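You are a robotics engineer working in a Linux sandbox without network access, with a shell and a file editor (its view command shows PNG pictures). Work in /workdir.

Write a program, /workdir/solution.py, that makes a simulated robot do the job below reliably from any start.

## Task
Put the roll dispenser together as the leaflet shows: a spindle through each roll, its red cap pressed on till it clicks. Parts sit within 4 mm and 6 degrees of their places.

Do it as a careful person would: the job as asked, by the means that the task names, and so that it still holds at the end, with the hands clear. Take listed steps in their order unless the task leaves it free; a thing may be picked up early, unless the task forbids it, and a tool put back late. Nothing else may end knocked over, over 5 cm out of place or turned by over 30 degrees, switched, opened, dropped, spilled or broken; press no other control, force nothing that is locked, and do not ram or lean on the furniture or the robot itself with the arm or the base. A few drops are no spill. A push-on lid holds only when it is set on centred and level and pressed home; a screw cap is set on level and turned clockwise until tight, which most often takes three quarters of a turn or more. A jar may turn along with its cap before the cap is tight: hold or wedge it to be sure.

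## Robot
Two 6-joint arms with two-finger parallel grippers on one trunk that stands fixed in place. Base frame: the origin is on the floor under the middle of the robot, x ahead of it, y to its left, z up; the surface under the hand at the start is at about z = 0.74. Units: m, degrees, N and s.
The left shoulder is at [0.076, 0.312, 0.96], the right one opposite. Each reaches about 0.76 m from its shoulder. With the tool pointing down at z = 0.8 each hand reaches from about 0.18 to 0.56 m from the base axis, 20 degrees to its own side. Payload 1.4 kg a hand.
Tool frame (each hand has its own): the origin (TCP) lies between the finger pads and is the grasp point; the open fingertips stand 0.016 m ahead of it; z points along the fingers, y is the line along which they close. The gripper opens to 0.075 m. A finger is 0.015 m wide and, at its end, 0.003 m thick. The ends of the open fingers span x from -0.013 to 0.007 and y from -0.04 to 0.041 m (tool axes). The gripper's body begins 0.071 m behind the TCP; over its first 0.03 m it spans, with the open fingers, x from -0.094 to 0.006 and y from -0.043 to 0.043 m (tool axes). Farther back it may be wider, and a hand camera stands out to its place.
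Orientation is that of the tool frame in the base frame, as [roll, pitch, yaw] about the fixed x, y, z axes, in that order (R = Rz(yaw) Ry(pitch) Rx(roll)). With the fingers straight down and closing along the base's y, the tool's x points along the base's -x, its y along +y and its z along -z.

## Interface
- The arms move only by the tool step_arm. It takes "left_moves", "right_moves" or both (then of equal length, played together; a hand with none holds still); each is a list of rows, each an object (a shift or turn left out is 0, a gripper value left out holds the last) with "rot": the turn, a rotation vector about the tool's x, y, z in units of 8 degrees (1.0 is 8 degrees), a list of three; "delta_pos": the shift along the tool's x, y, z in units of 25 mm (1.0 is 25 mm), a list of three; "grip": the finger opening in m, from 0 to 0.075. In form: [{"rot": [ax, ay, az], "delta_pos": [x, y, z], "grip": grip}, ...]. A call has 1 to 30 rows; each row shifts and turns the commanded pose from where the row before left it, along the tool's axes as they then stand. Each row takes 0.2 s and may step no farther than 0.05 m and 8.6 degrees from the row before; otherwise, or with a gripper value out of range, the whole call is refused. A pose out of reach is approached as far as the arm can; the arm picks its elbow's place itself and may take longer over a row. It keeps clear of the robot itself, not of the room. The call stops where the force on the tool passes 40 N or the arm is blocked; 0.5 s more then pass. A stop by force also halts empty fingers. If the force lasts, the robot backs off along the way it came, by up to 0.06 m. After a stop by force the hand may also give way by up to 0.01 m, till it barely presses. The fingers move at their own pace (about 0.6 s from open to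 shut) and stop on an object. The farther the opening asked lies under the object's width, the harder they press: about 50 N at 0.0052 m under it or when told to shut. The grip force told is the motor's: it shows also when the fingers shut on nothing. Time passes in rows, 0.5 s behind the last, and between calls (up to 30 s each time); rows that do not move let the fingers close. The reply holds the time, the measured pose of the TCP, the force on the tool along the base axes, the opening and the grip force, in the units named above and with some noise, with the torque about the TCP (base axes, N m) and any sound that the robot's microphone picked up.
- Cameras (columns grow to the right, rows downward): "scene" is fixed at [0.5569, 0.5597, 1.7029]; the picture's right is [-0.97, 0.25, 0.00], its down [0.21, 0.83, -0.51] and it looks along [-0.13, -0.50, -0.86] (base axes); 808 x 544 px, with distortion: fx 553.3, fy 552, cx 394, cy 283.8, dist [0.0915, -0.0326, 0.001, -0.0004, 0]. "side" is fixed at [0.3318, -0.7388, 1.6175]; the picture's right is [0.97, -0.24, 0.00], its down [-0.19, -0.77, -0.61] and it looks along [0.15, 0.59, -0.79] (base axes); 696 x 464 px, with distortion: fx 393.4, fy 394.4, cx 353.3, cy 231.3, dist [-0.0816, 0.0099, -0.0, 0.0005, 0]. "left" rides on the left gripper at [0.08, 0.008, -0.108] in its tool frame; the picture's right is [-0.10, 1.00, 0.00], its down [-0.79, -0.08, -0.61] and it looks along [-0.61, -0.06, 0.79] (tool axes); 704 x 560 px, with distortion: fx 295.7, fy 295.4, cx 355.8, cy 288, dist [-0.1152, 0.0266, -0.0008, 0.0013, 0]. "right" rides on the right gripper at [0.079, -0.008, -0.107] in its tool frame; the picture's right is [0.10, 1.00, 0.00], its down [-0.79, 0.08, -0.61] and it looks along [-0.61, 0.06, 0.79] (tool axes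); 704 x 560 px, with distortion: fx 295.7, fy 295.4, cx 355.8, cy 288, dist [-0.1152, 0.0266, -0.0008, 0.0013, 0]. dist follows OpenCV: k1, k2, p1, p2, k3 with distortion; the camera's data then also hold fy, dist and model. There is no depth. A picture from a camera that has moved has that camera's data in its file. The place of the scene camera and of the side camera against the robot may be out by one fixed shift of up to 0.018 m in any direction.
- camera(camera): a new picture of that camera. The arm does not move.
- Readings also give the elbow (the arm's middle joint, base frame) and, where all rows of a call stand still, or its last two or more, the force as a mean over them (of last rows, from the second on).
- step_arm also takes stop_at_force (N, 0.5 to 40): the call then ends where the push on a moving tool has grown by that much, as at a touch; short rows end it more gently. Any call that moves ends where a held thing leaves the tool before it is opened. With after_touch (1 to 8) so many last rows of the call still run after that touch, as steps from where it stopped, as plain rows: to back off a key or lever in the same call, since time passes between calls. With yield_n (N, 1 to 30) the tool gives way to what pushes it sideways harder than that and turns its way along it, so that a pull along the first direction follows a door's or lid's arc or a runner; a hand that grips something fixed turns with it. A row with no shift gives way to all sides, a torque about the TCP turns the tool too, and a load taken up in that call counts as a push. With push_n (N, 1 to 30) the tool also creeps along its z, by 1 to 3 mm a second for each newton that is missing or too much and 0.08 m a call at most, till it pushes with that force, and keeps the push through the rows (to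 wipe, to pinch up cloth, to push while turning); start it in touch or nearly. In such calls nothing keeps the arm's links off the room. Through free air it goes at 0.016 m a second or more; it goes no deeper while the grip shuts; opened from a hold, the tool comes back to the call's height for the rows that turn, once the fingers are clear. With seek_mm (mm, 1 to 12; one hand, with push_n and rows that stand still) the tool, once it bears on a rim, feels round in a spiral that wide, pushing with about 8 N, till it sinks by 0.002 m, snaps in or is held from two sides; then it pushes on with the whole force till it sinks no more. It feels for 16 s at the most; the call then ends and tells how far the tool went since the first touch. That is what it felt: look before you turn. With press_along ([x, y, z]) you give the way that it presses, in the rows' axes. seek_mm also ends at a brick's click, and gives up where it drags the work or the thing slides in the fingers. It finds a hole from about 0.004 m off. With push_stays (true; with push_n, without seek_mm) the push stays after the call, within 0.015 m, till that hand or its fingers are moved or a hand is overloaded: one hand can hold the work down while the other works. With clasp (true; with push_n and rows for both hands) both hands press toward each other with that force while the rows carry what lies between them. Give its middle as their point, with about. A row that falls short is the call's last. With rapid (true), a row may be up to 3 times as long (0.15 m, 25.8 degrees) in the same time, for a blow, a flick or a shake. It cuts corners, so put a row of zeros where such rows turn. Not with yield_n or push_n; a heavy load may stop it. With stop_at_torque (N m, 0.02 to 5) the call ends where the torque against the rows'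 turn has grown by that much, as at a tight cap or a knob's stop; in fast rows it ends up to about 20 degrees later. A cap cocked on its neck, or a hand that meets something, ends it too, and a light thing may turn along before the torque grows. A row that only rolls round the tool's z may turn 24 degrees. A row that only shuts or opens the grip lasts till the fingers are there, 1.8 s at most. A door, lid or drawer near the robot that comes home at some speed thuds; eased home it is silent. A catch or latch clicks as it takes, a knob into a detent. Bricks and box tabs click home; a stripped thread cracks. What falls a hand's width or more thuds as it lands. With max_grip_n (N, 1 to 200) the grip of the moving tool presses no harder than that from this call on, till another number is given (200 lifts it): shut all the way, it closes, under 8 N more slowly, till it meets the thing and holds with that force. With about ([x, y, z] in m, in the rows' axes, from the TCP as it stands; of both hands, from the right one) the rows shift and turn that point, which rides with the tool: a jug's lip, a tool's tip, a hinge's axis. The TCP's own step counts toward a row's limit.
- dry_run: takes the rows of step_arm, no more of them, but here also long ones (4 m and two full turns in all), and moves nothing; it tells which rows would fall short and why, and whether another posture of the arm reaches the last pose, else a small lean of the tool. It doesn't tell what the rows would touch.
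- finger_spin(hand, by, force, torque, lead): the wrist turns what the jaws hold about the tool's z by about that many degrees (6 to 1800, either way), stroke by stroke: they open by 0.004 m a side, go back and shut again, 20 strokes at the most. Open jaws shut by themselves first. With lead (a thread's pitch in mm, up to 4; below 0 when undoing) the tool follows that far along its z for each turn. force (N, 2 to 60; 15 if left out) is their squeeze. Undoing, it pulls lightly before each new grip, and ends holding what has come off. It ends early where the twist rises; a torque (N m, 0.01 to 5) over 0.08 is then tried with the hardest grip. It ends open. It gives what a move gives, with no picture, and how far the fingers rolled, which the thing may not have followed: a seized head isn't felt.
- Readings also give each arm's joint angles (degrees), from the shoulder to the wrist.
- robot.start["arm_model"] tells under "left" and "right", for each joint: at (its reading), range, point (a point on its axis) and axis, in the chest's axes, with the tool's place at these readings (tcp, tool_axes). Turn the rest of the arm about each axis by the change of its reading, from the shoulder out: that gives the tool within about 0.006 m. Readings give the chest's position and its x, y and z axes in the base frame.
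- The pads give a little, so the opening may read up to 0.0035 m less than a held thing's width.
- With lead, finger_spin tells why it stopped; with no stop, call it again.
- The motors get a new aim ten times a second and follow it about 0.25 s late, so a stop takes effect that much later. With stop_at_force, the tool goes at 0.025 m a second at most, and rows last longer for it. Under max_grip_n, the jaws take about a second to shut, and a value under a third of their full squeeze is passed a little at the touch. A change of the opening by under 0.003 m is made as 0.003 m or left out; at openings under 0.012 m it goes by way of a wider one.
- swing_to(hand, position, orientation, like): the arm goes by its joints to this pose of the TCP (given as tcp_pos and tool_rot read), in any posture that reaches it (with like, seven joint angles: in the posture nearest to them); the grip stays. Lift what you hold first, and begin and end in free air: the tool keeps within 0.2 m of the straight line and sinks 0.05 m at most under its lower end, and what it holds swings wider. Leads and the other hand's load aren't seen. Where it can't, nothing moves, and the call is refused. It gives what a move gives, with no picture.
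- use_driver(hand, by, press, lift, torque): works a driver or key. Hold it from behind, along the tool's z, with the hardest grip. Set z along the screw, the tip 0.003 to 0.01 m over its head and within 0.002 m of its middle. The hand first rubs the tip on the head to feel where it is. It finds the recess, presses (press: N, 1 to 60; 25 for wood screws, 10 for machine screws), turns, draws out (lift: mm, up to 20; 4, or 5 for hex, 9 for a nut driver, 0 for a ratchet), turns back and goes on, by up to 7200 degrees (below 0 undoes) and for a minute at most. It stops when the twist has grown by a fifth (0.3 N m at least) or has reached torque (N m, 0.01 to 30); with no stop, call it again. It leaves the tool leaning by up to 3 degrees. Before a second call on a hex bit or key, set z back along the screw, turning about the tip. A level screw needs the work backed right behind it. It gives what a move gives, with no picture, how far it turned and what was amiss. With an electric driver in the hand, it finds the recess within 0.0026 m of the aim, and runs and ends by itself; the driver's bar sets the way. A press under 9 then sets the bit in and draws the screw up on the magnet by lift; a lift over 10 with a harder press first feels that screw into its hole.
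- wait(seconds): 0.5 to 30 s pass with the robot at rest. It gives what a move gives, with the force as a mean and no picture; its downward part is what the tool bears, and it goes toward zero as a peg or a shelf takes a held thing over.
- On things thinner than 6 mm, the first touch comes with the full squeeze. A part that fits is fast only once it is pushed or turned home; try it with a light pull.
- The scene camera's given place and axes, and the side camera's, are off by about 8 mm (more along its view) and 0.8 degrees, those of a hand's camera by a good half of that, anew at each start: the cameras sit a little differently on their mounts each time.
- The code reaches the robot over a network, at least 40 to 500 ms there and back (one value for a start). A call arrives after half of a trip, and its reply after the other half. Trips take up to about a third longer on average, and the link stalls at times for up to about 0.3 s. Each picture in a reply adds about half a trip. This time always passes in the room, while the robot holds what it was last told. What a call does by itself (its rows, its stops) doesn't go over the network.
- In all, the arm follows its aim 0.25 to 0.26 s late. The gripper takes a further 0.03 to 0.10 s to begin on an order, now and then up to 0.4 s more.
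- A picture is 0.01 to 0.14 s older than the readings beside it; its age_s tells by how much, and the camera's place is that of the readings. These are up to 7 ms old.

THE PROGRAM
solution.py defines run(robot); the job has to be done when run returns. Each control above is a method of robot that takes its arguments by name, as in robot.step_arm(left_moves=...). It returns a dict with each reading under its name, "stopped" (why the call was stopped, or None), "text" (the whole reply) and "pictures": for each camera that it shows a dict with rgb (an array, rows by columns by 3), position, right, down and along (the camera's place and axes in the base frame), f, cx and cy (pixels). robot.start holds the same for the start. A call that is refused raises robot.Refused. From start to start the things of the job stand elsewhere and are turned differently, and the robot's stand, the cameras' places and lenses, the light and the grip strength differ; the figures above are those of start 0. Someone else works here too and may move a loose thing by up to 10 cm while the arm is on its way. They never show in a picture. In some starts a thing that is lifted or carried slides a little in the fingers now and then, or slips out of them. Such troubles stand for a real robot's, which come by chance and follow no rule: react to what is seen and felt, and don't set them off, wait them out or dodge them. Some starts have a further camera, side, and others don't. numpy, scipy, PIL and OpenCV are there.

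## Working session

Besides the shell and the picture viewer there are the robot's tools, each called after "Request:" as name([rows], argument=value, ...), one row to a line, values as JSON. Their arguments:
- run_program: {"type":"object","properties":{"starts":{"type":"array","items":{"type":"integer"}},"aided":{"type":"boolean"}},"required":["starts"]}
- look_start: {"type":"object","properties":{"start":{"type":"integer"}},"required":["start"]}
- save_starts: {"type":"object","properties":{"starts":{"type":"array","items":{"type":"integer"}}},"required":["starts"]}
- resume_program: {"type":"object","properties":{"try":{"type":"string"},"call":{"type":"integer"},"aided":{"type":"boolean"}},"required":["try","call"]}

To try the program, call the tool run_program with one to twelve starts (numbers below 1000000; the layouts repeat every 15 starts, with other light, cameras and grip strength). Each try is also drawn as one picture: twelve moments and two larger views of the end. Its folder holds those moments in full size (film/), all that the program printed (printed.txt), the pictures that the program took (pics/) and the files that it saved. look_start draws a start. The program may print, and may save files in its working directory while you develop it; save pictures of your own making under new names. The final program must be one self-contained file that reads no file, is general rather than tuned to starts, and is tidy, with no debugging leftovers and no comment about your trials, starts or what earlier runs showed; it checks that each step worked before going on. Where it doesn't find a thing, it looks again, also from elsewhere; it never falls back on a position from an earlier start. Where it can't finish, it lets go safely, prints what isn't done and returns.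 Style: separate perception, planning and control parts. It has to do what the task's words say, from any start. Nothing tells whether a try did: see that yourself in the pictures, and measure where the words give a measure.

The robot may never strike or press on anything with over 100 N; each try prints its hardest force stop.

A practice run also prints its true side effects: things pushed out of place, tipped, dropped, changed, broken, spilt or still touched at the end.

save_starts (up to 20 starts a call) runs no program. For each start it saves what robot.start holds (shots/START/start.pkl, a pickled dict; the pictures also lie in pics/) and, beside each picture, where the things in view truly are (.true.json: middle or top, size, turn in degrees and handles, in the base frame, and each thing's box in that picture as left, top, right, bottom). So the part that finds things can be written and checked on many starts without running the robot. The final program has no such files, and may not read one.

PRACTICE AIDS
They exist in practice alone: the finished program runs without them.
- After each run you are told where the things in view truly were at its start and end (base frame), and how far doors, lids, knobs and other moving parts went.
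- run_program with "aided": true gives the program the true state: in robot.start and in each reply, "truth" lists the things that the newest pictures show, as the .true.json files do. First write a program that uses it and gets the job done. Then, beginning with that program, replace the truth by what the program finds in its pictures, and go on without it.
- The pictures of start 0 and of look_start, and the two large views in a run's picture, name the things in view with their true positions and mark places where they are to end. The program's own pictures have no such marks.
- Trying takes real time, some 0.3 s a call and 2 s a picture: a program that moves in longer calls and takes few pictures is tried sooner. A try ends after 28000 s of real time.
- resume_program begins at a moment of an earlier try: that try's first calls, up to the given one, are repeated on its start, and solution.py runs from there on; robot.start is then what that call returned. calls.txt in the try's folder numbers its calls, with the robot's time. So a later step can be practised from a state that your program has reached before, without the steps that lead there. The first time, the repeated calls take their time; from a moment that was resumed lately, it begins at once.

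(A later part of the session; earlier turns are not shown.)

```bash
cd /workdir && cat src/h_work.py
```

```text
# ======================================================================================
# Planning: how each part is held, and where it goes
# ======================================================================================
SPINDLE_STOP, SPINDLE_HOME, SPINDLE_START, CAP_HOME, CAP_START = 0.002, 0.004, 0.258, -0.127, -0.152
BAR_SEAT = pose((0, PEG_ROW, PLATE_TOP + 0.011))
ABOVE = 0.05
# How far the fingers open where a part sits among the others on the frame.
ROLL_RELEASE, END_RELEASE, BAR_RELEASE = 0.053, 0.042, 0.026
Hold = namedtuple('Hold', 'width opening force')
HOLDS = {'frame': Hold(0.008, 0.03, 200), 'bar': Hold(0.02, 0.036, 200),
         **dict.fromkeys(ROLLS, Hold(0.044, 0.058, 20)), **dict.fromkeys(SPINDLES + CAPS, Hold(0.027, 0.044, 200))}


def end_grasps(side, table):
    """Grasps of a knob or cap in which the fingers point toward the frame but stay off its wall."""
    poses = [grasp_pose(side * along * MM, side * pitch * DEG, flip, 0.006) for along, pitch, flip, _ in table]
    return Grasps(np.array(poses), np.array(table)[:, 3])


def wall_grasps():
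    """The frame is drawn by the tooth of a wall that is nearest to its middle."""
    grasps = grasps_of([0], range(-30, 31, 10), 0.0)
    teeth = [pose((side * 0.109, -0.008, 0.04), turn(EZ * np.pi / 2)) for side in (1, -1)]
    return Grasps(np.vstack([tooth @ grasps.poses for tooth in teeth]), np.tile(grasps.costs, 2))


KNOB_GRASPS = end_grasps(1, [(125.5, 25, 0, 0), (130, 33, 1, 0.3), (124.5, 16, 0, 0.2), (128, 40, 1, 0.6),
                             (124, 6, 0, 0.5), (124.5, -5, 0, 0.9), (126.5, 33, 0, 1)])
CAP_GRASPS = end_grasps(-1, [(2, 33, 1, 0), (6, 33, 0, 0.3), (1.5, 22, 1, 0.3), (4, 40, 0, 0.6),
                             (1.5, 10, 1, 0.7), (1.5, -2, 1, 1.2), (2.5, 42, 1, 1.3)])
# The hands and grasps that fit a part, and the wider choice of grasps that serves to shift it.
FITTING = {'frame': (HANDS, wall_grasps()), 'bar': (HANDS, grasps_of((-25, 0, 25), range(-27, 28, 9), 0.012)),
           **dict.fromkeys(ROLLS, (HANDS, grasps_of(range(-30, 31, 15), range(-36, 37, 9), 0.008))),
           **dict.fromkeys(SPINDLES, (['right'], KNOB_GRASPS)), **dict.fromkeys(CAPS, (['left'], CAP_GRASPS))}
SHIFTING = {'bar': grasps_of(range(-80, 81, 20), range(-45, 46, 9), 0.009, 40),
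            **dict.fromkeys(ROLLS, grasps_of(range(-80, 81, 20), range(-45, 46, 9), 0.008)),
            **dict.fromkeys(SPINDLES, grasps_of([123], range(-36, 37, 9), 0.006, 200)),
            **dict.fromkeys(CAPS, grasps_of([0], range(-45, 46, 9), 0.006))}
TIPPING = grasps_of([0], (-60, -55, -50, 50, 55, 60), 0.006)


def spindle_pose(cradle, x, knob_up, tip_up):
    """A spindle's pose in the frame's own axes, with its two ends so much above a cradle's axis."""
    slope = (knob_up - tip_up) / (KNOB_FACE + SPINDLE_HALF)
    return on_axis(cradle, x, tip_up + slope * SPINDLE_HALF) @ spun(EY * -slope)


def with_tip_moved(spindle, shift):
    """A spindle's pose, swung about its knob."""
    knob = apply(spindle, EX * KNOB_FACE)
    return pose(knob) @ spun(np.cross(shift, EX) / (KNOB_FACE + SPINDLE_HALF)) @ pose(-knob) @ spindle


def stands_on_end(belief, name):
    return abs(belief.pose(name)[2, 0]) > 0.8


def pick_station(belief, name):
    """Where a thing lies now; the bar can be taken a little askew, as the jaws then square it."""
    most_lean = 0 if name == 'frame' else 18 if name == 'bar' else 180 if stands_on_end(belief, name) else 42
    cramped = name in ROLLS and (belief.parent[name] == 'frame' or name in belief.fallen)
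    opening = ROLL_RELEASE if cramped else HOLDS[name].opening
    lifts = (0,) if most_lean == 0 else (0, 3, 6, 9) if name in ROLLS else (0, 3, 6) if name == 'bar' else (0, 2, 4)
    return round_station([[levelled(belief.pose(name))]], [0], opening, (), most_lean, lifts)


def seat_station(belief, name, seat):
    """A roll or the bar is lowered onto its seat in the frame, either way round."""
    places = [belief.pose('frame') @ seat @ way_round for way_round in BOTH_WAYS]
    opening, most_lean = (BAR_RELEASE, 0) if name == 'bar' else (ROLL_RELEASE, 42)
    return round_station([[T, shifted(T, EZ * ABOVE)] for T in places], [0, 0], opening, (name,), most_lean)


# A spindle's way, from home back to where it sets out: its x, and how far its tip rides above the axis.
# The tip enters the near slot high, sinks to its bottom to meet the roll's core, and rises for the far slot.
LANE_STOPS = np.array([(4, 0.5), (13, 4), (22, 5.5), (41, 5.5), (110, 3), (170, 1), (213, -1),
                       (227, -2), (239, -2.5), (239, 8.5), (258, 8.5)]) * MM
Lane = namedtuple('Lane', 'home past_far_slot in_far_slot before_far_slot deep midway '
                          'entered at_core sunk in_slot start raised')


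def lane_station(belief, name, cradle):
    """The poses of that way; the knob rides high where it has to."""
    frame, rows, costs = belief.pose('frame'), [], []
    space = Space(belief, 'right', (name, 'frame', *ROLLS))
    for rise in (0, 1, 2):
        knob_ups = np.interp(LANE_STOPS[:, 0], (0.01, 0.04, 0.16), (0.001, 0.002 + 0.002 * rise, 0.002 + 0.007 * rise))
        row = [frame @ spindle_pose(cradle, x, knob_up, tip_up) for (x, tip_up), knob_up in zip(LANE_STOPS, knob_ups)]
        rows.append(row + [shifted(row[-1], EZ * 0.035)])
        costs.append(0.3 * rise + narrowness(space.gaps(row, thing_skin(belief.shapes[name])).min()))
    return round_station(rows, costs, END_RELEASE, (name,), 30)


def cap_station(belief, name, cradle):
    stops = (CAP_HOME, 0), (CAP_START, 0), (CAP_START, 0.03)
    places = [belief.pose('frame') @ on_axis(cradle, x, up) for x, up in stops]
    return round_station([places], [0], END_RELEASE, (name, belief.seated(SPINDLES, cradle)), 30)


def plan_hook(belief, name):
    """A hand, and the two poses between which its shut fingers draw a thing nearer."""
    T, (half, radius, _) = levelled(belief.pose(name)), belief.shapes[name].high / MM
    if T[:2, 1] @ (T[:2, 3] - shoulder('left' if T[1, 3] > 0 else 'right')[:2]) < 0:
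        T = T @ HALF_TURN
    alongs = (-70, 0, 70) if half > 70 else [0]
    table = lattice(alongs, radius + np.arange(8, 33, 4), (-6, -2, 2, 5), range(20, 56, 5), (0, 15, 165, 180, 195, 345))
    poses = [pose(np.array([x, y, z]) * MM) @ pose(R=turn(EX * lean * DEG) @ turn(EZ * spin * DEG) @ TOOL_DOWN)
             @ pose(EZ * -0.016) for x, y, z, lean, spin in table]
    clear = Space(belief, 'right').hand_gaps(T @ poses, 0.0, far=0.008) > 2 * MM
    grasps = Grasps(np.array(poses)[clear], (table[:, 1] / 20 + table[:, 2] / 4 + table[:, 3] / 30)[clear])
    row = [T @ pose(EY * -way) for way in (0, 0.04, 0.075)]
    choice = choose_grasp(belief, HANDS, grasps, [Station(np.array([row]), np.zeros(1), 0.0, (name,))])
    return choice and (choice.hand, row[0] @ choice.grasp, row[-1] @ choice.grasp)


# ======================================================================================
# Planning: room to work in
# ======================================================================================
# Areas in the frame's own axes (middle, half size): under the frame, at the spindles' way in,
# along all of their lane, and where the caps are pressed on.
FOOTPRINT = (0.0, 0.0), (0.113, 0.104)
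GATE = (0.143, 0.016), (0.03, 0.088)
LANE = (0.265, 0.016), (0.152, 0.088)
CAP_SIDE = (-0.185, 0.016), (0.075, 0.088)
LEANS = (-22, -11, 0, 11, 22)
Slide = namedtuple('Slide', 'cost way in_the_way')


def outside(areas, sites, points):
    """How far points stay outside the areas of a frame at one site or at many."""
    local = (points[..., :2] - sites[..., None, :2, 3]) @ sites[..., :2, :2]
    return np.min([(np.abs(local - middle) - half).max(-1) for middle, half in areas], 0)


def inside_table(belief, points):
    low, high = belief.table_top
    return np.minimum(points[..., :2] - low, high - points[..., :2]).min(-1)


def ground_plan(belief, names):
    skins = [apply(belief.pose(name), thing_skin(belief.shapes[name])) for name in names]
    points = np.vstack([*skins, np.zeros((1, 3))])
    points = points[points[:, 2] < TABLE + 0.12]
    return points[np.unique(np.round(points[:, :2] / 0.012), axis=0, return_index=True)[1]]


def lying_about(belief, names):
    return [name for name in names if belief.knows(name) and belief.parent[name] is None]


def fixtures(belief):
    """What stays where it is: the leaflet, the rest and the spindles on it."""
    return lying_about(belief, ('leaflet', 'rest')) + belief.children('rest')


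def frame_gaps(belief, sites, names):
    """How far the things stay from a frame at each of the sites."""
    return outside([FOOTPRINT], sites, ground_plan(belief, names)).min(-1)


def edge_gaps(belief, sites):
    """How far its corners stay inside the table's edge and in front of the robot's platform."""
    corners = lattice((-1, 1), (-1, 1), [0]) * (*FOOTPRINT[1], 0)
    corners = np.swapaxes(sites[..., :3, :3] @ corners.T + sites[..., :3, 3:], -1, -2)
    return np.minimum(inside_table(belief, corners) + 0.025, corners[..., 0] - 0.165).min(-1)


def in_lanes(belief, sites, name):
    """Whether a thing lies where the spindles or the caps come in."""
    return (outside([LANE, CAP_SIDE], sites, ground_plan(belief, [name])).min(-1) < 0.015) & (name not in ROLLS)


def loose_things(belief):
    return lying_about(belief, (*ROLLS, *SPINDLES, *CAPS, 'bar'))


def rooms_along(belief, hands, rows, grasps, leans=LEANS):
    """The joints' least room along rows of poses, for each hand and grasp, at the lean that suits it best."""
    tools = np.array([[spun(EX * lean * DEG) @ grasp for grasp in grasps] for lean in leans])
    slant = 18 * DEG * (1 + tools[:, :, 2, 2])
    return np.concatenate([(belief.joints_for(hand, rows[..., None, None, :, :] @ tools)[1].min(-3) - slant).max(-2)
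                           for hand in hands], -1)


def fitting_rooms(belief, name, sites):
    """The same for fitting a part: by site of the frame, by cradle that it may go to, and by hand and grasp."""
    if name in SPINDLES + CAPS:
        stops = [(x, 0.01) for x in ((CAP_HOME, CAP_START) if name in CAPS else (SPINDLE_HOME, 0.09, 0.18))]
        stops += [(SPINDLE_START + 0.01, 0.04)] * (name in SPINDLES)
        rows = [[on_axis(cradle, x, up) for x, up in stops] for cradle in (0, 2)]
    else:
        seat = BAR_SEAT if name == 'bar' else on_axis(ROLLS.index(name))
        rows = [[seat, shifted(seat, EZ * HOVER)]]
    hands, grasps = FITTING[name]
    leans = LEANS if name in SPINDLES + CAPS else [0]
    return rooms_along(belief, hands, sites[:, None, None] @ rows, usual_grasps(grasps), leans)


def work_costs(belief, sites):
    """How near to their limits the joints come at each site of the frame, and how many parts need two grasps."""
    rooms, costs = [], np.zeros(len(sites))
    for names in (SPINDLES, CAPS, ['bar'], ROLLS[:1]):
        hands, grasps = FITTING[names[0]]
        fits = fitting_rooms(belief, names[0], sites)
        rooms.append(fits.max(2).min(1))
        for name in filter(belief.knows, names):
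            picks = rooms_along(belief, hands, belief.pose(name)[None], usual_grasps(grasps))
            costs += 0.8 * ramp(np.minimum(fits, picks).max(2), 7 * DEG, 0).mean(1)
    room = np.min(rooms, 0)
    return np.where(room > DEG, costs + 4 * ramp(room, 14 * DEG, DEG) ** 2, np.inf)


def site_costs(belief, sites):
    """What speaks against doing the job at each site: the table's edge, fixtures, and the arms' reach."""
    fixed = ground_plan(belief, fixtures(belief))
    gap, gate, lane = (outside(areas, sites, fixed).min(1) for areas in ([FOOTPRINT], [GATE, CAP_SIDE], [LANE]))
    gap = np.minimum(gap, edge_gaps(belief, sites))
    costs = 3 * ramp(gap, 0.045, 0.015) ** 2 + 3 * ramp(gate, 0.05, 0.0) ** 2 + ramp(lane, 0.025, 0.0)
    costs[(gap < 0.015) | (gate < 0)] = np.inf
    for batch in np.array_split(np.flatnonzero(np.isfinite(costs)), 10):
        costs[batch] += work_costs(belief, sites[batch])
    return costs + 0.3 * sum(in_lanes(belief, sites, name) for name in loose_things(belief))


def plan_slide(belief, site):
    """The best way to slide the frame to a site, round a corner if need be, and what has to be shifted first."""
    start = belief.pose('frame')
    short = wrap(heading(site) - heading(start))
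    angles = [short] + [short - np.copysign(2 * np.pi, short)] * bool(abs(short) > 120 * DEG)
    table = lattice(*[np.arange(-3, 4) * 0.035] * 2, (0.05, 0.5, 0.95), angles)
    corners = np.c_[(start[:2, 3] + site[:2, 3]) / 2 + table[:, :2], table[:, 2] * table[:, 3]]
    ends = np.c_[np.tile(site[:2, 3], (len(table), 1)), table[:, 3]]
    states = np.concatenate([np.linspace(np.r_[start[:2, 3], 0], corners, 11), np.linspace(corners, ends, 11)[1:]])
    ways = flat_pose(states[..., 0], states[..., 1], TABLE, heading(start) + states[..., 2])

    def judged(gaps, least):
        return (gaps < min(gaps[0, 0] - 3 * MM, least)).any(0), 2 * (ramp(gaps, 0.035, 0.01) ** 2).mean(0)
    blocked, costs = judged(np.minimum(frame_gaps(belief, ways, fixtures(belief)), edge_gaps(belief, ways)), 0.014)
    costs += np.where(blocked, np.inf, 1.5 * norm(np.diff(states, axis=0) * (1, 1, 0.1), axis=2).sum(0))
    hits = {}
    for name in loose_things(belief):
        hits[name], tight = judged(frame_gaps(belief, ways, [name]), 0.02)
        costs += np.where(hits[name], 0.7, tight)
    best = np.argmin(costs)
    return Slide(costs[best], ways[:, best], [name for name in hits if hits[name][best]])


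def slide_station(slide):
    """All of a slide or, where no one grasp can follow it that far, its first part."""
    rows = [slide.way[np.linspace(last, 0, 21).round().astype(int)] for last in (20, 15, 11, 7)]
    costs = np.array([0, 3, 3.5, 4]) + (0 if np.isfinite(slide.cost) else np.inf)
    return Station(np.array(rows), costs, HOLDS['frame'].opening, ('frame', *slide.in_the_way))


def choose_site(belief):
    """Where the frame had best stand, so that one hand can work at each of its ends."""
    now = belief.pose('frame')
    x, y, yaw = lattice(range(320, 531, 15), range(-260, 381, 20), range(-120, -59, 6)).T
    sites = np.vstack([[now], flat_pose(x * MM, y * MM, TABLE, yaw * DEG)])
    costs = site_costs(belief, sites)
    guesses = costs + 1.5 * norm(sites[:, :2, 3] - now[:2, 3], axis=1)
    guesses += 0.7 * sum(frame_gaps(belief, sites, [name]) < 0.02 for name in loose_things(belief))
    tried, best = [], (costs[0] - 0.4, now)
    for k in np.argsort(guesses):
        if guesses[k] >= best[0] or len(tried) > 15:
            break
        if all(norm(sites[k, :2, 3] - place) > 0.025 for place in tried):
            tried.append(sites[k, :2, 3])
            slide = plan_slide(belief, sites[k])
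            stations = [pick_station(belief, 'frame')._replace(skip=slide.in_the_way), slide_station(slide)]
            if costs[k] + slide.cost < best[0] and choose_grasp(belief, *FITTING['frame'], stations):
                best = costs[k] + slide.cost, sites[k]
    return best[1]


def free_spots(belief, name, sites):
    """Poses of a thing on the table that are clear of the work at the frame's sites, and their room."""
    shape = belief.shapes[name]
    x, y, yaw = lattice(range(250, 581, 30), range(-600, 601, 30), range(0, 360, 30)).T
    spots = flat_pose(x * MM, y * MM, 0, yaw * DEG) @ stance(name)
    axis = spots[:, None, :3, 3] + spots[:, None, :3, 0] * np.linspace(shape.low[0], shape.high[0], 9)[:, None]
    others = [other for other in belief.known() if other != name and belief.parent[other] not in HANDS]
    taken = cKDTree(ground_plan(belief, others)[:, :2])
    gaps = [taken.query(axis[..., :2])[0], inside_table(belief, axis) - 0.01, axis[..., 0] - 0.18]
    gaps += [outside([FOOTPRINT], site, axis) - 0.015 for site in sites]
    for area, parts in ((LANE, SPINDLES), (GATE, CAPS), (CAP_SIDE, CAPS)):
        if name not in ROLLS and any(belief.parent.get(part) != 'frame' for part in parts):
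            gaps.append(outside([area], sites[-1], axis))
    gap = np.min(gaps, (0, 2)) - shape.high[1]
    return spots[gap > 0.024], gap[gap > 0.024]


def spot_station(belief, name, sites, targets=()):
    """The best free spots to which a thing can be brought, and from which it can go on to the frame.

    The frame is to stand at the last of the sites; the targets, where known, are the thing's stations there.
    """
    def linked(hands, grasps, elsewhere):
        rooms = [rooms_along(belief, hands, spots[:, None], backed(grasps, way), [0]) for way in (0, HOVER)]
        return np.min(rooms, 0) - 5 * np.maximum(min(elsewhere.max(), 7 * DEG) - elsewhere, 0)
    now, (spots, gap) = belief.pose(name), free_spots(belief, name, sites)
    if belief.parent[name] in HANDS:
        there = linked([belief.parent[name]], upright_grasp(belief.local[name])[None], np.zeros(1))
    else:
        grasps = usual_grasps(SHIFTING[name])
        there = linked(HANDS, grasps, rooms_along(belief, HANDS, levelled(now)[None], grasps))
    hands, grasps = FITTING[name][0], usual_grasps(FITTING[name][1])
    fits = fitting_rooms(belief, name, sites[-1][None])[0].min(0)
    if targets:
        choices = [choose_grasp(belief, [hand], one_grasp(grasp), targets) for hand in hands for grasp in grasps]
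        fits = np.array([(8 - choice.cost if choice else -20) * DEG for choice in choices])
    onward = linked(hands, grasps, fits)
    way = norm(spots[:, :2, 3] - now[:2, 3], axis=1)
    costs = 2 * ramp(gap, 0.06, 0.024) ** 2 + 1.5 * way + 3 * (way < 0.06) * (spots[:, :3, 0] @ now[:3, 0] > 0.9)
    costs += 2 * ramp(onward.max(1), 14 * DEG, 0) ** 2 + 10 * ramp(onward.max(1), 2 * DEG, -30 * DEG)
    order = np.argsort(costs + 12 * ramp(there.max(1), 6 * DEG, -10 * DEG))
    yaws = np.arctan2(spots[order, 1, 0], spots[order, 0, 0]).round(2)
    best = order[sorted({*range(16), *(k for yaw in set(yaws) for k in np.flatnonzero(yaws == yaw)[:2])})]
    costs = [costs[k] + onward_cost(belief, name, spots[k], targets) for k in best]
    rows = [[spots[k], shifted(spots[k], EZ * ABOVE)] for k in best]
    lifts = (0, 4, 8, 14, 22) if belief.parent[name] in HANDS else (0,)
    return round_station(rows, costs, HOLDS[name].opening, (name,), 0 if name == 'bar' else 18, lifts)


def onward_cost(belief, name, spot, targets):
    """What it would cost to take a thing up at a spot for fitting."""
    before = belief.snapshot()
    belief.put(name, None, spot, lying(3, 2))
    choice = choose_grasp(belief, *FITTING[name], [pick_station(belief, name), *targets])
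    belief.restore(before)
    return choice.cost if choice else 10


def tipping_station(belief, name):
    """Free spots at which a cap or the bar is set down on an edge, from which it falls onto its proper side."""
    tilt, lift, opening = (EY * 27 * DEG, 0.006, 0.036) if name in CAPS else (EX * 55 * DEG, 0.006, 0.027)
    spots, gaps = free_spots(belief, name, [belief.pose('frame')])
    costs = 2 * ramp(gaps, 0.07, 0.024) ** 2 + 3 * norm(spots[:, :2, 3] - belief.pose(name)[:2, 3], axis=1)
    places = np.concatenate([shifted(spots, EZ * lift) @ spun(way * tilt) for way in (1, -1)])
    return Station(np.stack([places, shifted(places, EZ * ABOVE)], 1), np.tile(costs, 2), opening, (name,))
```

```bash
cd /workdir && ls runs/036_start155 | head -30; sed -n '380,540p' runs/036_start155/trace.txt | cut -c1-220; tail -30 runs/036_start155/printed.txt
```

```text
calls.txt
film
film.png
log.pkl
pics
pre10.pkl
pre100.pkl
pre108.pkl
pre110.pkl
pre119.pkl
pre121.pkl
pre123.pkl
pre13.pkl
pre143.pkl
pre145.pkl
pre15.pkl
pre152.pkl
pre157.pkl
pre17.pkl
pre175.pkl
pre178.pkl
pre18.pkl
pre189.pkl
pre191.pkl
pre198.pkl
pre20.pkl
pre200.pkl
pre208.pkl
pre210.pkl
pre214.pkl
  352 t566 push_on>press>exert L n2 at[334 -50 790] F[-6 21  0] w26.9 lead[0 0 0 2 1 1] push19 on frame [-120.9   14.3   42.2] [57.3 -0.4  1.6]  
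  352 t566 push_on>press>exert R n2 at[ 387 -301  781] F[  6 -22   6] w26.5 lead[-1  0  0  0  0  0] push19   
  353 t567 push_on>press>exert L n2 at[334 -52 791] F[-4 20 -1] w26.9 lead[0 0 0 2 1 1] push23 on frame [-119.3   14.2   43.1] [57.3 -0.6  1.9]  snap
  353 t567 push_on>press>exert R n2 at[ 387 -300  781] F[  8 -28   9] w26.5 lead[-1  0  0  0  0  0] push23   snap
  354 t568 press>relax>exert L n2 at[334 -51 791] F[-4 16 -2] w26.9 lead[0 0 0 1 1 1] push20 on frame [-120.    14.5   43.1] [57.3 -0.7  1.5]  
  354 t568 press>relax>exert R n2 at[ 387 -301  780] F[  8 -23   7] w26.5 lead[-1  0  0  0  0  0] push20   
  355 t570 press>relax>exert L n8 at[335 -44 787] F[ 1 -3 -3] w26.9 lead[ 0  0 -1  1  0  1] push0 on frame [-126.4   16.7   38.7] [57.3 -0.2  0.6]  
  355 t570 press>relax>exert R n8 at[ 392 -306  782] F[-3  0  0] w26.5 lead[ 0  0  0  0  1 -1] push0   
  356 t572 press_cap>let_go>grip L n1 at[336 -44 788] F[ 1 -2 -1] w42.1 lead[ 0  0 -1  1  0  1] push0   
  357 t573 let_go>back_off>line L n4 at[327  -1 833] F[ 2 -1  0] w42.1 lead[ 0  0 -1  1  0  0] push0   
  358 t574 fit_cap>let_go>grip R n1 at[ 392 -306  782] F[0 0 0] w41.7 lead[0 0 0 0 0 0] push0   
  359 t576 let_go>back_off>line R n5 at[ 397 -332  840] F[ 1  0 -1] w41.7 lead[0 0 0 0 0 0] push0   
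360 LOOK left by confirm 0.8s frame:6,-2,2/0 green:6,-2,0/0 brown:6,-1,1/-1 bar:0,-5,0/0 c1:7,-1,-1/0 c2:6,-1,-1/0 c3:7,-2,-1/-1
==== fit_bar() after call 360 t576
  361 t582 approach>go>travel R n16 at[ 411 -791  810] F[-1  1  1] w35.9 lead[ 0  1 -1  0  0  0] push0   
362 LOOK right by confirm 0.2s rest:1,-4,0/0 bar:0,-5,0/-1
  363 t584 close_in>descend>line R n3 at[ 436 -800  786] F[-2  5  1] w35.9 lead[ 0  0  0  0 -1  0] push0   
  364 t585 descend>settle>line R n1 at[ 435 -798  781] F[ 1 -2  0] w35.9 lead[0 0 0 0 0 0] push0   
  365 t586 close_in>descend>line R n3 at[ 456 -806  765] F[-4  6  1] w35.9 lead[0 0 0 0 0 0] push0   
  366 t587 descend>settle>line R n1 at[ 456 -804  762] F[ 0 -3  4] w35.9 lead[0 0 0 1 0 0] push0   
  367 t588 take>close_in>grip R n1 at[ 455 -804  763] F[-1  4  0] w19.5 lead[0 0 0 0 0 0] push0   
  368 t590 shift>lift>line R n5 at[ 454 -802  817] F[ 0  0 -3] w19.5 lead[0 0 0 0 0 0] push0   
  369 t594 park>retire>travel L n13 at[271 423 966] F[-1  0 -1] w42.1 lead[-1  0  0  1  0  1] push0   
  370 t600 lay_down>go>travel R n23 at[ 536 -165  815] F[-4 -2  0] w19.5 lead[ 0  0  0  0 -1  0] push0 on frame [193.7 238.8  59.2] [ 21.9 185.2  60.7]  
371 RETAKE right 0.4s
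373 LOOK right by lay_down 0.5s frame:6,-1,1/-1 rest:1,-4,0/0 green:6,-3,0/-1 bar:6,-6,5/-1
  374 t605 shift>lay_down>line R n3 at[ 536 -163  772] F[0 1 0] w19.5 lead[ 0  0 -1  0 -1  0] push0 on frame [192.8 239.5  22.9] [ 21.3 184.8  22.6]  
  375 t606 shift>lay_down>line R n2 at[ 540 -170  761] F[-3 -1  2] w19.5 lead[ 0  1 -1  1  1  0] push0 on frame [200.3 241.   19.7] [ 28.5 187.7  11.8]  
  376 t608 lay_down>let_go>grip R n1 at[ 539 -168  759] F[0 1 0] w36.3 lead[ 0  1 -1  1  1  0] push0   
  377 t610 let_go>back_off>line R n5 at[ 515 -128  800] F[ 0  1 -1] w36.3 lead[ 0 -1  0  0  0  0] push0   
378 LOOK right by confirm 0.7s frame:5,-1,1/0 green:5,-2,0/-1 white:6,0,0/-1 bar:5,-7,0/-1
  379 t612 approach>go>travel R n4 at[ 574 -225  828] F[-5 -2  0] w36.3 lead[0 0 0 0 0 0] push0   
380 LOOK right by confirm 0.4s frame:5,-1,1/0 rest:0,-4,0/0 green:5,-2,0/-1 bar:4,-5,0/0 s3:6,-2,2/179
  381 t614 close_in>descend>line R n3 at[ 574 -234  790] F[-5  0  0] w36.3 lead[0 0 0 0 1 0] push0   
  382 t615 descend>settle>line R n1 at[ 577 -233  791] F[-2  0  0] w36.3 lead[0 0 0 0 1 0] push0   
  383 t617 close_in>descend>line R n3 at[ 582 -241  763] F[-4 -1  1] w36.3 lead[0 0 0 0 1 0] push0   
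  384 t618 take>close_in>grip R n1 at[ 582 -242  761] F[-3  0  0] w19.1 lead[ 0  0 -1  1  0  0] push0   
  385 t620 fetch>lift>line R n5 at[ 580 -241  818] F[-4  0 -1] w19.1 lead[ 0  1 -2  2  0  0] push0 on frame [199.6 240.2  68.6] [ 27.6 187.1  67.9]  
  387 t624 line_up>go>travel R n22 at[ 495 -213  857] F[-1  0  0] w0.0 lead[0 0 0 0 0 0] push0   
TROUBLE Trouble('the bar is no longer in the right hand') ['attempt', 'method', 'fit_bar', 'line_up', 'go', 'travel', 'play', 'play', 'check_loads']
  388 t624 attempt>empty_hand>exert L n1 at[272 423 966] F[0 0 0] w42.1 lead[-1  0  0  1  0  1] push0   
  389 t626 attempt>empty_hand>exert R n1 at[ 495 -213  857] F[0 1 0] w0.0 lead[0 0 0 0 0 0] push0   
  390 t628 park>retire>travel R n9 at[ 270 -419  969] F[ 0 -1  1] w0.0 lead[ 0  0 -1  1  0  1] push0   
391 LOOK scene by take_stock 0.6s frame:5,-1,1/0 rest:1,-4,0/0 green:5,-2,0/-1 white:6,-1,-1/-1 brown:5,-1,0/-1 bar:5,-6,1/0 s1:4,-1,0/-180 s2:6,-2,1/-1 s3:6,-2,2/179 c2:6,0,-1/0
392 LOOK side by take_stock 0.5s frame:5,-1,1/0 rest:1,-4,0/0 green:5,-2,0/0 white:5,-1,0/0 brown:5,-1,0/-1 bar:6,-4,0/0 c1:5,0,-1/0 c2:5,-1,-1/0 c3:6,-2,-1/-1
==== look_for_fallen('bar',) after call 392 t628
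393 LOOK scene by look_from_afar 0.6s frame:5,-2,1/0 rest:1,-4,0/0 green:5,-2,0/0 white:5,-1,0/0 brown:5,-1,0/-1 bar:5,-6,1/0 s1:3,-1,1/-180 s2:6,-2,1/-1 s3:5,-2,2/179 c2:5,0,-1/0
394 LOOK side by look_from_afar 0.5s frame:5,-1,1/0 rest:1,-4,0/0 green:5,-2,0/0 white:5,-1,0/0 brown:5,-1,0/-1 bar:6,-4,0/0 c1:5,-1,-1/0 c2:5,-1,-1/0 c3:6,-2,-1/-1
  395 t636 look_at>go>travel R n16 at[ 504 -203  973] F[-3 -2 -1] w74.9 lead[0 0 0 0 0 0] push0   
396 LOOK right by look_at 5.2s frame:5,-2,1/0 rest:1,-4,0/0 green:5,-2,0/0 white:5,-1,0/0 brown:5,-1,0/-1 bar:5,-4,0/-1 s1:4,-2,1/-180 s2:6,-2,1/-1 s3:6,-2,2/179
==== fit_bar() after call 396 t636
  397 t643 approach>go>travel R n5 at[ 564 -191  827] F[-1  0  0] w35.9 lead[0 0 0 0 0 0] push0   
398 LOOK right by confirm 0.5s frame:5,-2,1/0 green:5,-2,0/0 white:5,-1,0/0 brown:5,-1,0/-1 bar:6,-4,0/0 s2:6,-1,1/-1 s3:5,-1,2/179
  399 t645 close_in>descend>line R n3 at[ 563 -190  792] F[0 0 1] w35.9 lead[0 0 0 0 0 0] push0   
  400 t647 close_in>descend>line R n3 at[ 568 -189  761] F[-2 -1  1] w35.9 lead[0 0 0 0 0 0] push0   
  401 t648 take>close_in>grip R n1 at[ 568 -189  760] F[-2 -1  1] w21.5 lead[0 0 0 0 0 0] push0   
  402 t650 fetch>lift>line R n5 at[ 568 -189  817] F[ 2  1 -2] w21.5 lead[0 0 0 0 0 0] push0 on frame [142.5 237.6  64.9] [-30.6 188.3  65.6]  
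  403 t652 lay_down>go>travel R n10 at[ 571 -119  816] F[1 0 1] w21.5 lead[ 0  0  0 -1 -1  0] push0 on frame [ 78.  220.4  68.3] [-97.9 258.5  67.8]  
404 RETAKE right 0.4s
406 LOOK right by lay_down 1.9s frame:5,-2,1/0 green:5,-2,0/0
  407 t660 fit_bar>lay_down>line R n3 at[ 570 -120  774] F[-2 -1  2] w21.5 lead[ 0  0  0 -1 -1  0] push0 on frame [ 79.3 218.5  27.6] [-96.3 257.7  26.8]  
  408 t661 fit_bar>lay_down>line R n2 at[ 571 -120  762] F[-1 -1  0] w21.5 lead[ 0  0  0  0 -1  0] push0 on frame [ 79.2 219.   15.4] [-96.3 258.9  15.2]  
  409 t662 lay_down>let_go>grip R n1 at[ 574 -118  766] F[-2 -1  1] w27.3 lead[0 0 0 0 0 0] push0   
  410 t664 let_go>back_off>line R n5 at[ 520 -118  800] F[ 2  1 -2] w27.3 lead[ 0  0  0  0 -1  0] push0   
411 LOOK right by confirm 0.7s green:3,-2,0/0 bar:3,-3,1/-1
TROUBLE Trouble('the guide bar lay on its side') ['attempt', 'method', 'fit_bar']
  412 t666 attempt>empty_hand>exert L n1 at[269 422 966] F[-1  0 -1] w42.1 lead[-1  0  0  1  0  1] push0   
  413 t667 attempt>empty_hand>exert R n1 at[ 518 -118  799] F[ 1  1 -1] w27.3 lead[ 0  0  0  0 -1  0] push0   
  414 t668 empty_hand>let_go>grip R n1 at[ 517 -120  800] F[ 2  0 -1] w42.5 lead[0 0 0 0 0 0] push0   
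  415 t670 let_go>back_off>line R n5 at[ 464 -118  836] F[-1 -1  0] w42.5 lead[0 0 0 1 0 0] push0   
  416 t673 park>retire>travel R n14 at[ 269 -420  969] F[-2  1 -2] w42.5 lead[ 0  0 -1  0  0  0] push0   
417 LOOK scene by take_stock 0.6s frame:3,-2,1/0 rest:-1,-4,0/0 green:3,-2,0/0 white:3,-2,0/0 brown:3,-1,0/-1 bar:3,-4,1/-1 s1:2,-1,1/-180 s2:4,-1,1/-1 s3:3,-1,2/179
418 LOOK side by take_stock 0.8s frame:3,-2,1/0 rest:-1,-4,0/0 green:3,-2,0/0 white:3,-1,0/0 brown:3,-1,0/-1 c1:3,-1,-1/0 c2:3,-1,-1/0 c3:3,-2,-1/-1
==== fit_bar() after call 418 t673
  419 t679 approach>go>travel R n15 at[ 572 -118  829] F[-4 -2  0] w36.3 lead[ 0  1 -1  0  0  0] push0   
420 RETAKE right 0.7s
422 LOOK right by confirm 2.0s frame:3,-2,1/0 green:3,-2,0/0 white:3,-2,0/0 ['MISSED', 'bar']
423 LOOK scene by <genexpr> 0.5s frame:3,-2,1/0 rest:(410,-535,740/-114) green:3,-3,0/0 white:3,-2,0/-1 brown:3,-1,0/-1 bar:3,-4,1/-1 s1:1,-1,1/-180 s2:4,-1,1/-1 s3:3,-1,2/179 c1:4,-1,-1/0 c2:3,-1,-1/0 c3:4,-2,-1/-1
  424 t688 close_in>descend>line R n3 at[ 579 -120  792] F[-2  0  1] w36.3 lead[ 0  1 -1  0 -1  0] push0   
  425 t689 close_in>descend>line R n3 at[ 588 -118  761] F[-3 -1  1] w36.3 lead[0 0 0 0 0 0] push0   
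  426 t690 take>close_in>grip R n1 at[ 589 -117  762] F[ 1 -1  1] w21.5 lead[0 0 0 0 0 0] push0   
  427 t692 fetch>lift>line R n5 at[ 587 -117  816] F[ 0  0 -2] w21.5 lead[ 0  0 -1  0  0  0] push0 on frame [ 80.7 229.9  66. ] [-94.3 272.   64.6]  
  428 t699 lay_down>go>travel R n29 at[ 571 -121  815] F[-2 -1  1] w21.5 lead[ 0  0  0 -1  0  1] push0 on frame [-96.4 261.9  67.6] [ 78.9 221.2  68. ]  
429 RETAKE right 0.3s
431 LOOK right by lay_down 1.4s frame:3,-2,1/0
  432 t706 fit_bar>lay_down>line R n3 at[ 571 -123  777] F[0 1 0] w21.5 lead[ 0  0  0 -1  0  0] push0 on frame [-94.7 260.4  29. ] [ 80.9 221.   30.8]  
  433 t707 fit_bar>lay_down>line R n2 at[ 573 -121  762] F[-1 -1  3] w21.5 lead[0 0 0 0 0 0] push0 on frame [-95.3 262.9  14.5] [ 80.3 223.2  15.4]  
  434 t708 lay_down>let_go>grip R n1 at[ 576 -122  765] F[0 1 2] w27.7 lead[0 0 0 1 0 0] push0   
  435 t710 let_go>back_off>line R n5 at[ 522 -120  800] F[ 2  2 -2] w27.3 lead[ 0  0  1 -1  0  0] push0   
436 LOOK right by confirm 0.6s green:2,-2,0/0 bar:4,-3,1/-1
TROUBLE Trouble('the guide bar lay on its side') ['attempt', 'method', 'fit_bar']
  437 t712 attempt>empty_hand>exert L n1 at[268 422 966] F[-1  1  0] w42.1 lead[-1  0  0  1  0  1] push0   
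  438 t713 attempt>empty_hand>exert R n1 at[ 522 -120  799] F[2 2 0] w27.3 lead[0 0 0 0 0 0] push0   
  439 t714 empty_hand>let_go>grip R n1 at[ 521 -121  799] F[ 2  1 -1] w42.5 lead[0 0 0 0 0 0] push0   
  440 t716 let_go>back_off>line R n5 at[ 468 -118  835] F[ 2  1 -2] w42.5 lead[0 0 0 1 0 0] push0   
  441 t719 park>retire>travel R n14 at[ 270 -421  970] F[-2  2 -1] w42.5 lead[ 0  0  0  0  0 -1] push0   
442 LOOK scene by take_stock 0.5s frame:2,-1,1/0 rest:-2,-4,0/0 green:2,-2,0/0 white:2,-2,0/0 brown:2,-1,0/-1 bar:3,-3,1/-1 s1:1,-1,1/-180 s2:3,-1,1/-1 s3:3,-1,2/179
443 LOOK side by take_stock 0.8s frame:2,-1,1/0 rest:-2,-4,0/0 green:2,-2,0/0 white:2,-1,0/0 brown:2,-1,0/-1 c1:3,-1,-1/0 c2:2,-1,0/0 c3:3,-2,-1/-1
==== fit_bar() after call 443 t719
  444 t725 approach>go>travel R n15 at[ 578 -119  828] F[1 2 0] w36.3 lead[0 0 0 0 0 0] push0   
445 RETAKE right 0.6s
447 LOOK right by confirm 1.7s frame:2,-1,1/0 green:2,-2,0/0 white:2,-2,0/-1 brown:2,-1,0/-1 ['MISSED', 'bar']
448 LOOK scene by <genexpr> 0.5s frame:2,-1,1/0 rest:(409,-535,740/-114) green:2,-2,0/0 white:2,-2,0/-1 brown:2,-1,0/-1 bar:3,-3,1/-1 s1:1,-1,1/-180 s2:3,-1,1/-1 s3:3,-1,2/179 c1:3,-1,0/0 c2:2,0,0/0 c3:3,-2,-1/-1
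  449 t733 close_in>descend>line R n3 at[ 580 -122  795] F[0 0 0] w36.3 lead[0 0 1 0 0 0] push0   
  450 t734 descend>settle>line R n1 at[ 581 -121  792] F[-1  0  1] w36.3 lead[0 0 0 0 0 0] push0   
  451 t735 close_in>descend>line R n3 at[ 582 -121  761] F[-5 -2  1] w36.3 lead[0 0 0 0 0 0] push0   
  452 t736 descend>settle>line R n1 at[ 586 -121  762] F[-4 -1  0] w36.3 lead[0 0 0 0 0 0] push0   
  453 t737 descend>settle>line R n1 at[ 581 -122  760] F[ 5  1 -1] w36.3 lead[ 0  0 -1  1  0  0] push0   
  454 t738 descend>settle>line R n1 at[ 587 -121  766] F[-6 -2  0] w36.3 lead[0 0 0 0 0 0] push0   
  455 t739 take>close_in>grip R n1 at[ 586 -121  765] F[2 1 0] w21.1 lead[ 0  1 -1  1  0  0] push0   
  456 t741 fetch>lift>line R n5 at[ 586 -122  824] F[-4 -1 -1] w21.1 lead[ 0  1 -1  1  0  0] push0 on frame [-90.6 271.7  69.3] [ 83.2 225.1  70.3]  
  458 t750 lay_down>go>travel R n33 at[ 571 -117  814] F[-3 -2  2] w21.1 lead[ 0  0  0 -1  0  0] push0 on frame [ 78.3 225.   65.8] [-97.3 264.5  64.6]  
459 RETAKE right 0.4s
461 LOOK right by lay_down 1.4s frame:2,-1,1/0
  462 t756 fit_bar>lay_down>line R n3 at[ 567 -119  778] F[0 1 0] w21.1 lead[ 0  0  0 -1  0  0] push0 on frame [ 79.2 221.   29.7] [-96.5 259.9  29.2]  
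  463 t758 fit_bar>lay_down>line R n2 at[ 570 -119  764] F[-2 -2  2] w21.1 lead[0 0 0 0 0 0] push0 on frame [ 80.  223.6  15.5] [-95.5 263.4  15.2]  
  464 t759 lay_down>let_go>grip R n1 at[ 571 -119  766] F[ 0 -1  2] w27.3 lead[0 0 0 0 0 0] push0   
  465 t760 let_go>back_off>line R n5 at[ 519 -118  803] F[ 2  2 -3] w27.3 lead[0 0 0 0 0 0] push0   
466 LOOK right by confirm 0.7s green:1,-1,0/0 bar:3,-3,1/0
TROUBLE Trouble('the guide bar lay on its side') ['attempt', 'method', 'fit_bar']
  467 t762 attempt>empty_hand>exert L n1 at[267 423 966] F[0 0 0] w42.1 lead[-1  0  0  1  0  1] push0   
  468 t764 attempt>empty_hand>exert R n1 at[ 517 -119  801] F[ 1  1 -1] w27.3 lead[ 0  0  0 -1  0  0] push0   
  469 t765 empty_hand>let_go>grip R n1 at[ 516 -120  801] F[0 0 0] w42.1 lead[0 0 0 0 0 0] push0   
  470 t766 let_go>back_off>line R n5 at[ 464 -117  837] F[ 2  1 -2] w42.1 lead[0 0 0 0 0 0] push0   
  471 t770 park>retire>travel R n13 at[ 270 -421  969] F[-1  0 -1] w42.1 lead[0 0 0 0 0 0] push0   
472 LOOK scene by take_stock 0.9s frame:2,-1,1/0 rest:-2,-3,0/0 green:1,-1,1/0 white:2,-1,1/0 brown:2,-1,1/-1 bar:2,-3,1/0 s1:0,-1,1/-180 s2:2,-1,1/-1 s3:2,-1,2/179
473 LOOK side by take_stock 1.1s frame:1,-1,1/0 rest:-2,-3,0/0 green:1,-1,0/0 white:1,-1,1/0 brown:1,-1,0/-1 c1:2,0,0/0 c2:1,0,0/0 c3:2,-1,-1/-1
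==== fit_bar() after call 473 t770
  474 t776 approach>go>travel R n15 at[ 577 -145  830] F[-3  0  0] w36.3 lead[ 0  1 -1  0  0  0] push0   
475 RETAKE right 1.0s
477 LOOK right by confirm 2.2s frame:2,-1,1/0 rest:-2,-3,0/0 green:1,-2,0/0 white:1,-1,0/0 brown:1,0,0/-1 s2:3,-1,1/-1 ['MISSED', 'bar']
478 LOOK scene by <genexpr> 1.0s frame:2,-1,1/0 rest:-2,-3,0/0 green:1,-2,1/0 white:1,-1,1/-1 brown:1,0,1/-1 bar:2,-3,1/0 s1:0,-1,1/-180 s2:3,-1,1/-1 s3:2,-1,2/179 c1:2,0,0/0 c2:1,0,0/0 c3:2,-1,-1/-1
  479 t786 close_in>descend>line R n3 at[ 581 -147  793] F[2 1 1] w36.3 lead[ 0  1 -1  0  0  0] push0   
  480 t787 close_in>descend>line R n3 at[ 585 -145  762] F[-5 -1  1] w36.3 lead[0 0 0 0 0 0] push0   
  481 t788 take>close_in>grip R n1 at[ 584 -145  761] F[3 0 2] w21.5 lead[ 0  1 -1  0  0  0] push0   
  482 t790 fetch>lift>line R n5 at[ 585 -146  818] F[-3  0 -2] w21.5 lead[ 0  0 -1  1  0  0] push0 on frame [ 84.2 227.1  67.9] [-90.5 270.3  66.7]  
  484 t799 lay_down>go>travel R n32 at[573 -94 813] F[-2 -2  2] w21.5 lead[0 0 0 0 0 0] push0 on frame [-95.3 264.6  66.1] [ 80.3 224.9  66.3]  
485 RETAKE right 0.4s
487 LOOK right by lay_down 2.1s frame:2,-1,1/0
  488 t806 fit_bar>lay_down>line R n3 at[571 -94 776] F[-2 -1  1] w21.5 lead[ 0  0  0 -1 -1  0] push0 on frame [-95.6 262.8  29.5] [ 80.1 223.4  29.5]  
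  489 t807 fit_bar>lay_down>line R n2 at[570 -95 762] F[-2 -1  1] w21.5 lead[ 0  0  0 -1  0  0] push0 on frame [-94.8 262.3  14.6] [ 80.6 222.   15.8]  
  490 t808 lay_down>let_go>grip R n1 at[573 -95 765] F[-2 -1  1] w27.3 lead[0 0 0 0 0 0] push0   
  491 t810 let_go>back_off>line R n5 at[519 -95 800] F[ 3  2 -2] w27.3 lead[0 0 0 0 0 0] push0   
492 RETAKE right 0.5s
494 LOOK right by confirm 3.6s frame:2,-1,1/0 green:1,-1,1/0 ['MISSED', 'bar']
495 LOOK scene by <genexpr> 0.9s frame:0,-1,1/0 rest:(408,-534,740/-114) green:0,-1,1/0 white:0,-1,1/0 brown:0,0,1/-1 bar:1,-3,1/0 s1:-1,0,1/-180 s2:1,0,1/-1 s3:1,-1,2/179 c1:1,0,0/0 c2:0,0,0/0 c3:1,-1,-1/-1
TROUBLE Trouble('the guide bar lay on its side') ['attempt', 'method', 'fit_bar']
  496 t820 attempt>empty_hand>exert L n1 at[266 423 966] F[ 0 -1  1] w42.1 lead[-1  0  0  1  0  1] push0   
  497 t821 attempt>empty_hand>exert R n1 at[518 -95 800] F[ 2  1 -1] w27.3 lead[0 0 0 0 0 0] push0   
  498 t822 empty_hand>let_go>grip R n1 at[518 -95 800] F[ 0  1 -2] w42.5 lead[0 0 0 0 0 0] push0   
  499 t824 let_go>back_off>line R n5 at[465 -94 837] F[ 3  2 -3] w42.5 lead[0 0 0 1 0 0] push0   
  500 t828 park>retire>travel R n14 at[ 271 -420  973] F[0 0 0] w42.5 lead[0 0 1 0 0 0] push0   
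501 LOOK scene by take_stock 0.9s frame:0,-1,1/0 rest:-3,-3,0/0 green:0,-1,1/0 white:0,-1,1/0 brown:0,0,1/-1 bar:1,-3,1/0 s1:-1,0,1/-180 s2:1,0,1/-1 s3:1,0,2/179 c2:0,0,0/0
502 LOOK side by take_stock 1.1s frame:0,0,1/0 rest:-3,-3,0/0 green:0,-1,1/0 white:0,0,1/0 brown:0,0,1/-1 c1:1,0,0/0 c2:0,0,0/0 c3:1,-1,-1/-1
==== fit_bar() after call 502 t828
  503 t834 approach>go>travel R n15 at[ 570 -121  827] F[-4 -2  1] w36.3 lead[ 0  1 -1  0  0  0] push0   
504 RETAKE right 1.3s
506 LOOK right by confirm 3.2s frame:0,0,1/0 green:0,-1,1/0 white:0,-1,1/0 ['MISSED', 'bar']
507 LOOK scene by <genexpr> 0.6s frame:0,0,1/0 rest:-3,-3,0/0 green:0,-1,1/0 white:0,-1,1/-1 brown:0,0,1/-1 bar:1,-3,1/0 s1:-1,0,1/-180 s2:1,0,1/-1 s3:1,0,2/179 c1:1,0,0/0 c2:0,0,0/0 c3:1,-1,-1/-1
  508 t845 close_in>descend>line R n3 at[ 579 -125  792] F[-3  0  0] w36.3 lead[ 0  1 -1  0  0  0] push0   
  509 t846 close_in>descend>line R n3 at[ 587 -124  763] F[-5 -1  0] w36.3 lead[ 0  0 -1  0  0  0] push0   
Setback Trouble('the bar is no longer in the right hand') call 387
Setback Trouble('the guide bar lay on its side') call 411
Setback Trouble('the guide bar lay on its side') call 436
Setback Trouble('the guide bar lay on its side') call 466
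Setback Trouble('the guide bar lay on its side') call 495
Setback Trouble('the guide bar lay on its side') call 522
Not done: fitting the guide bar
```

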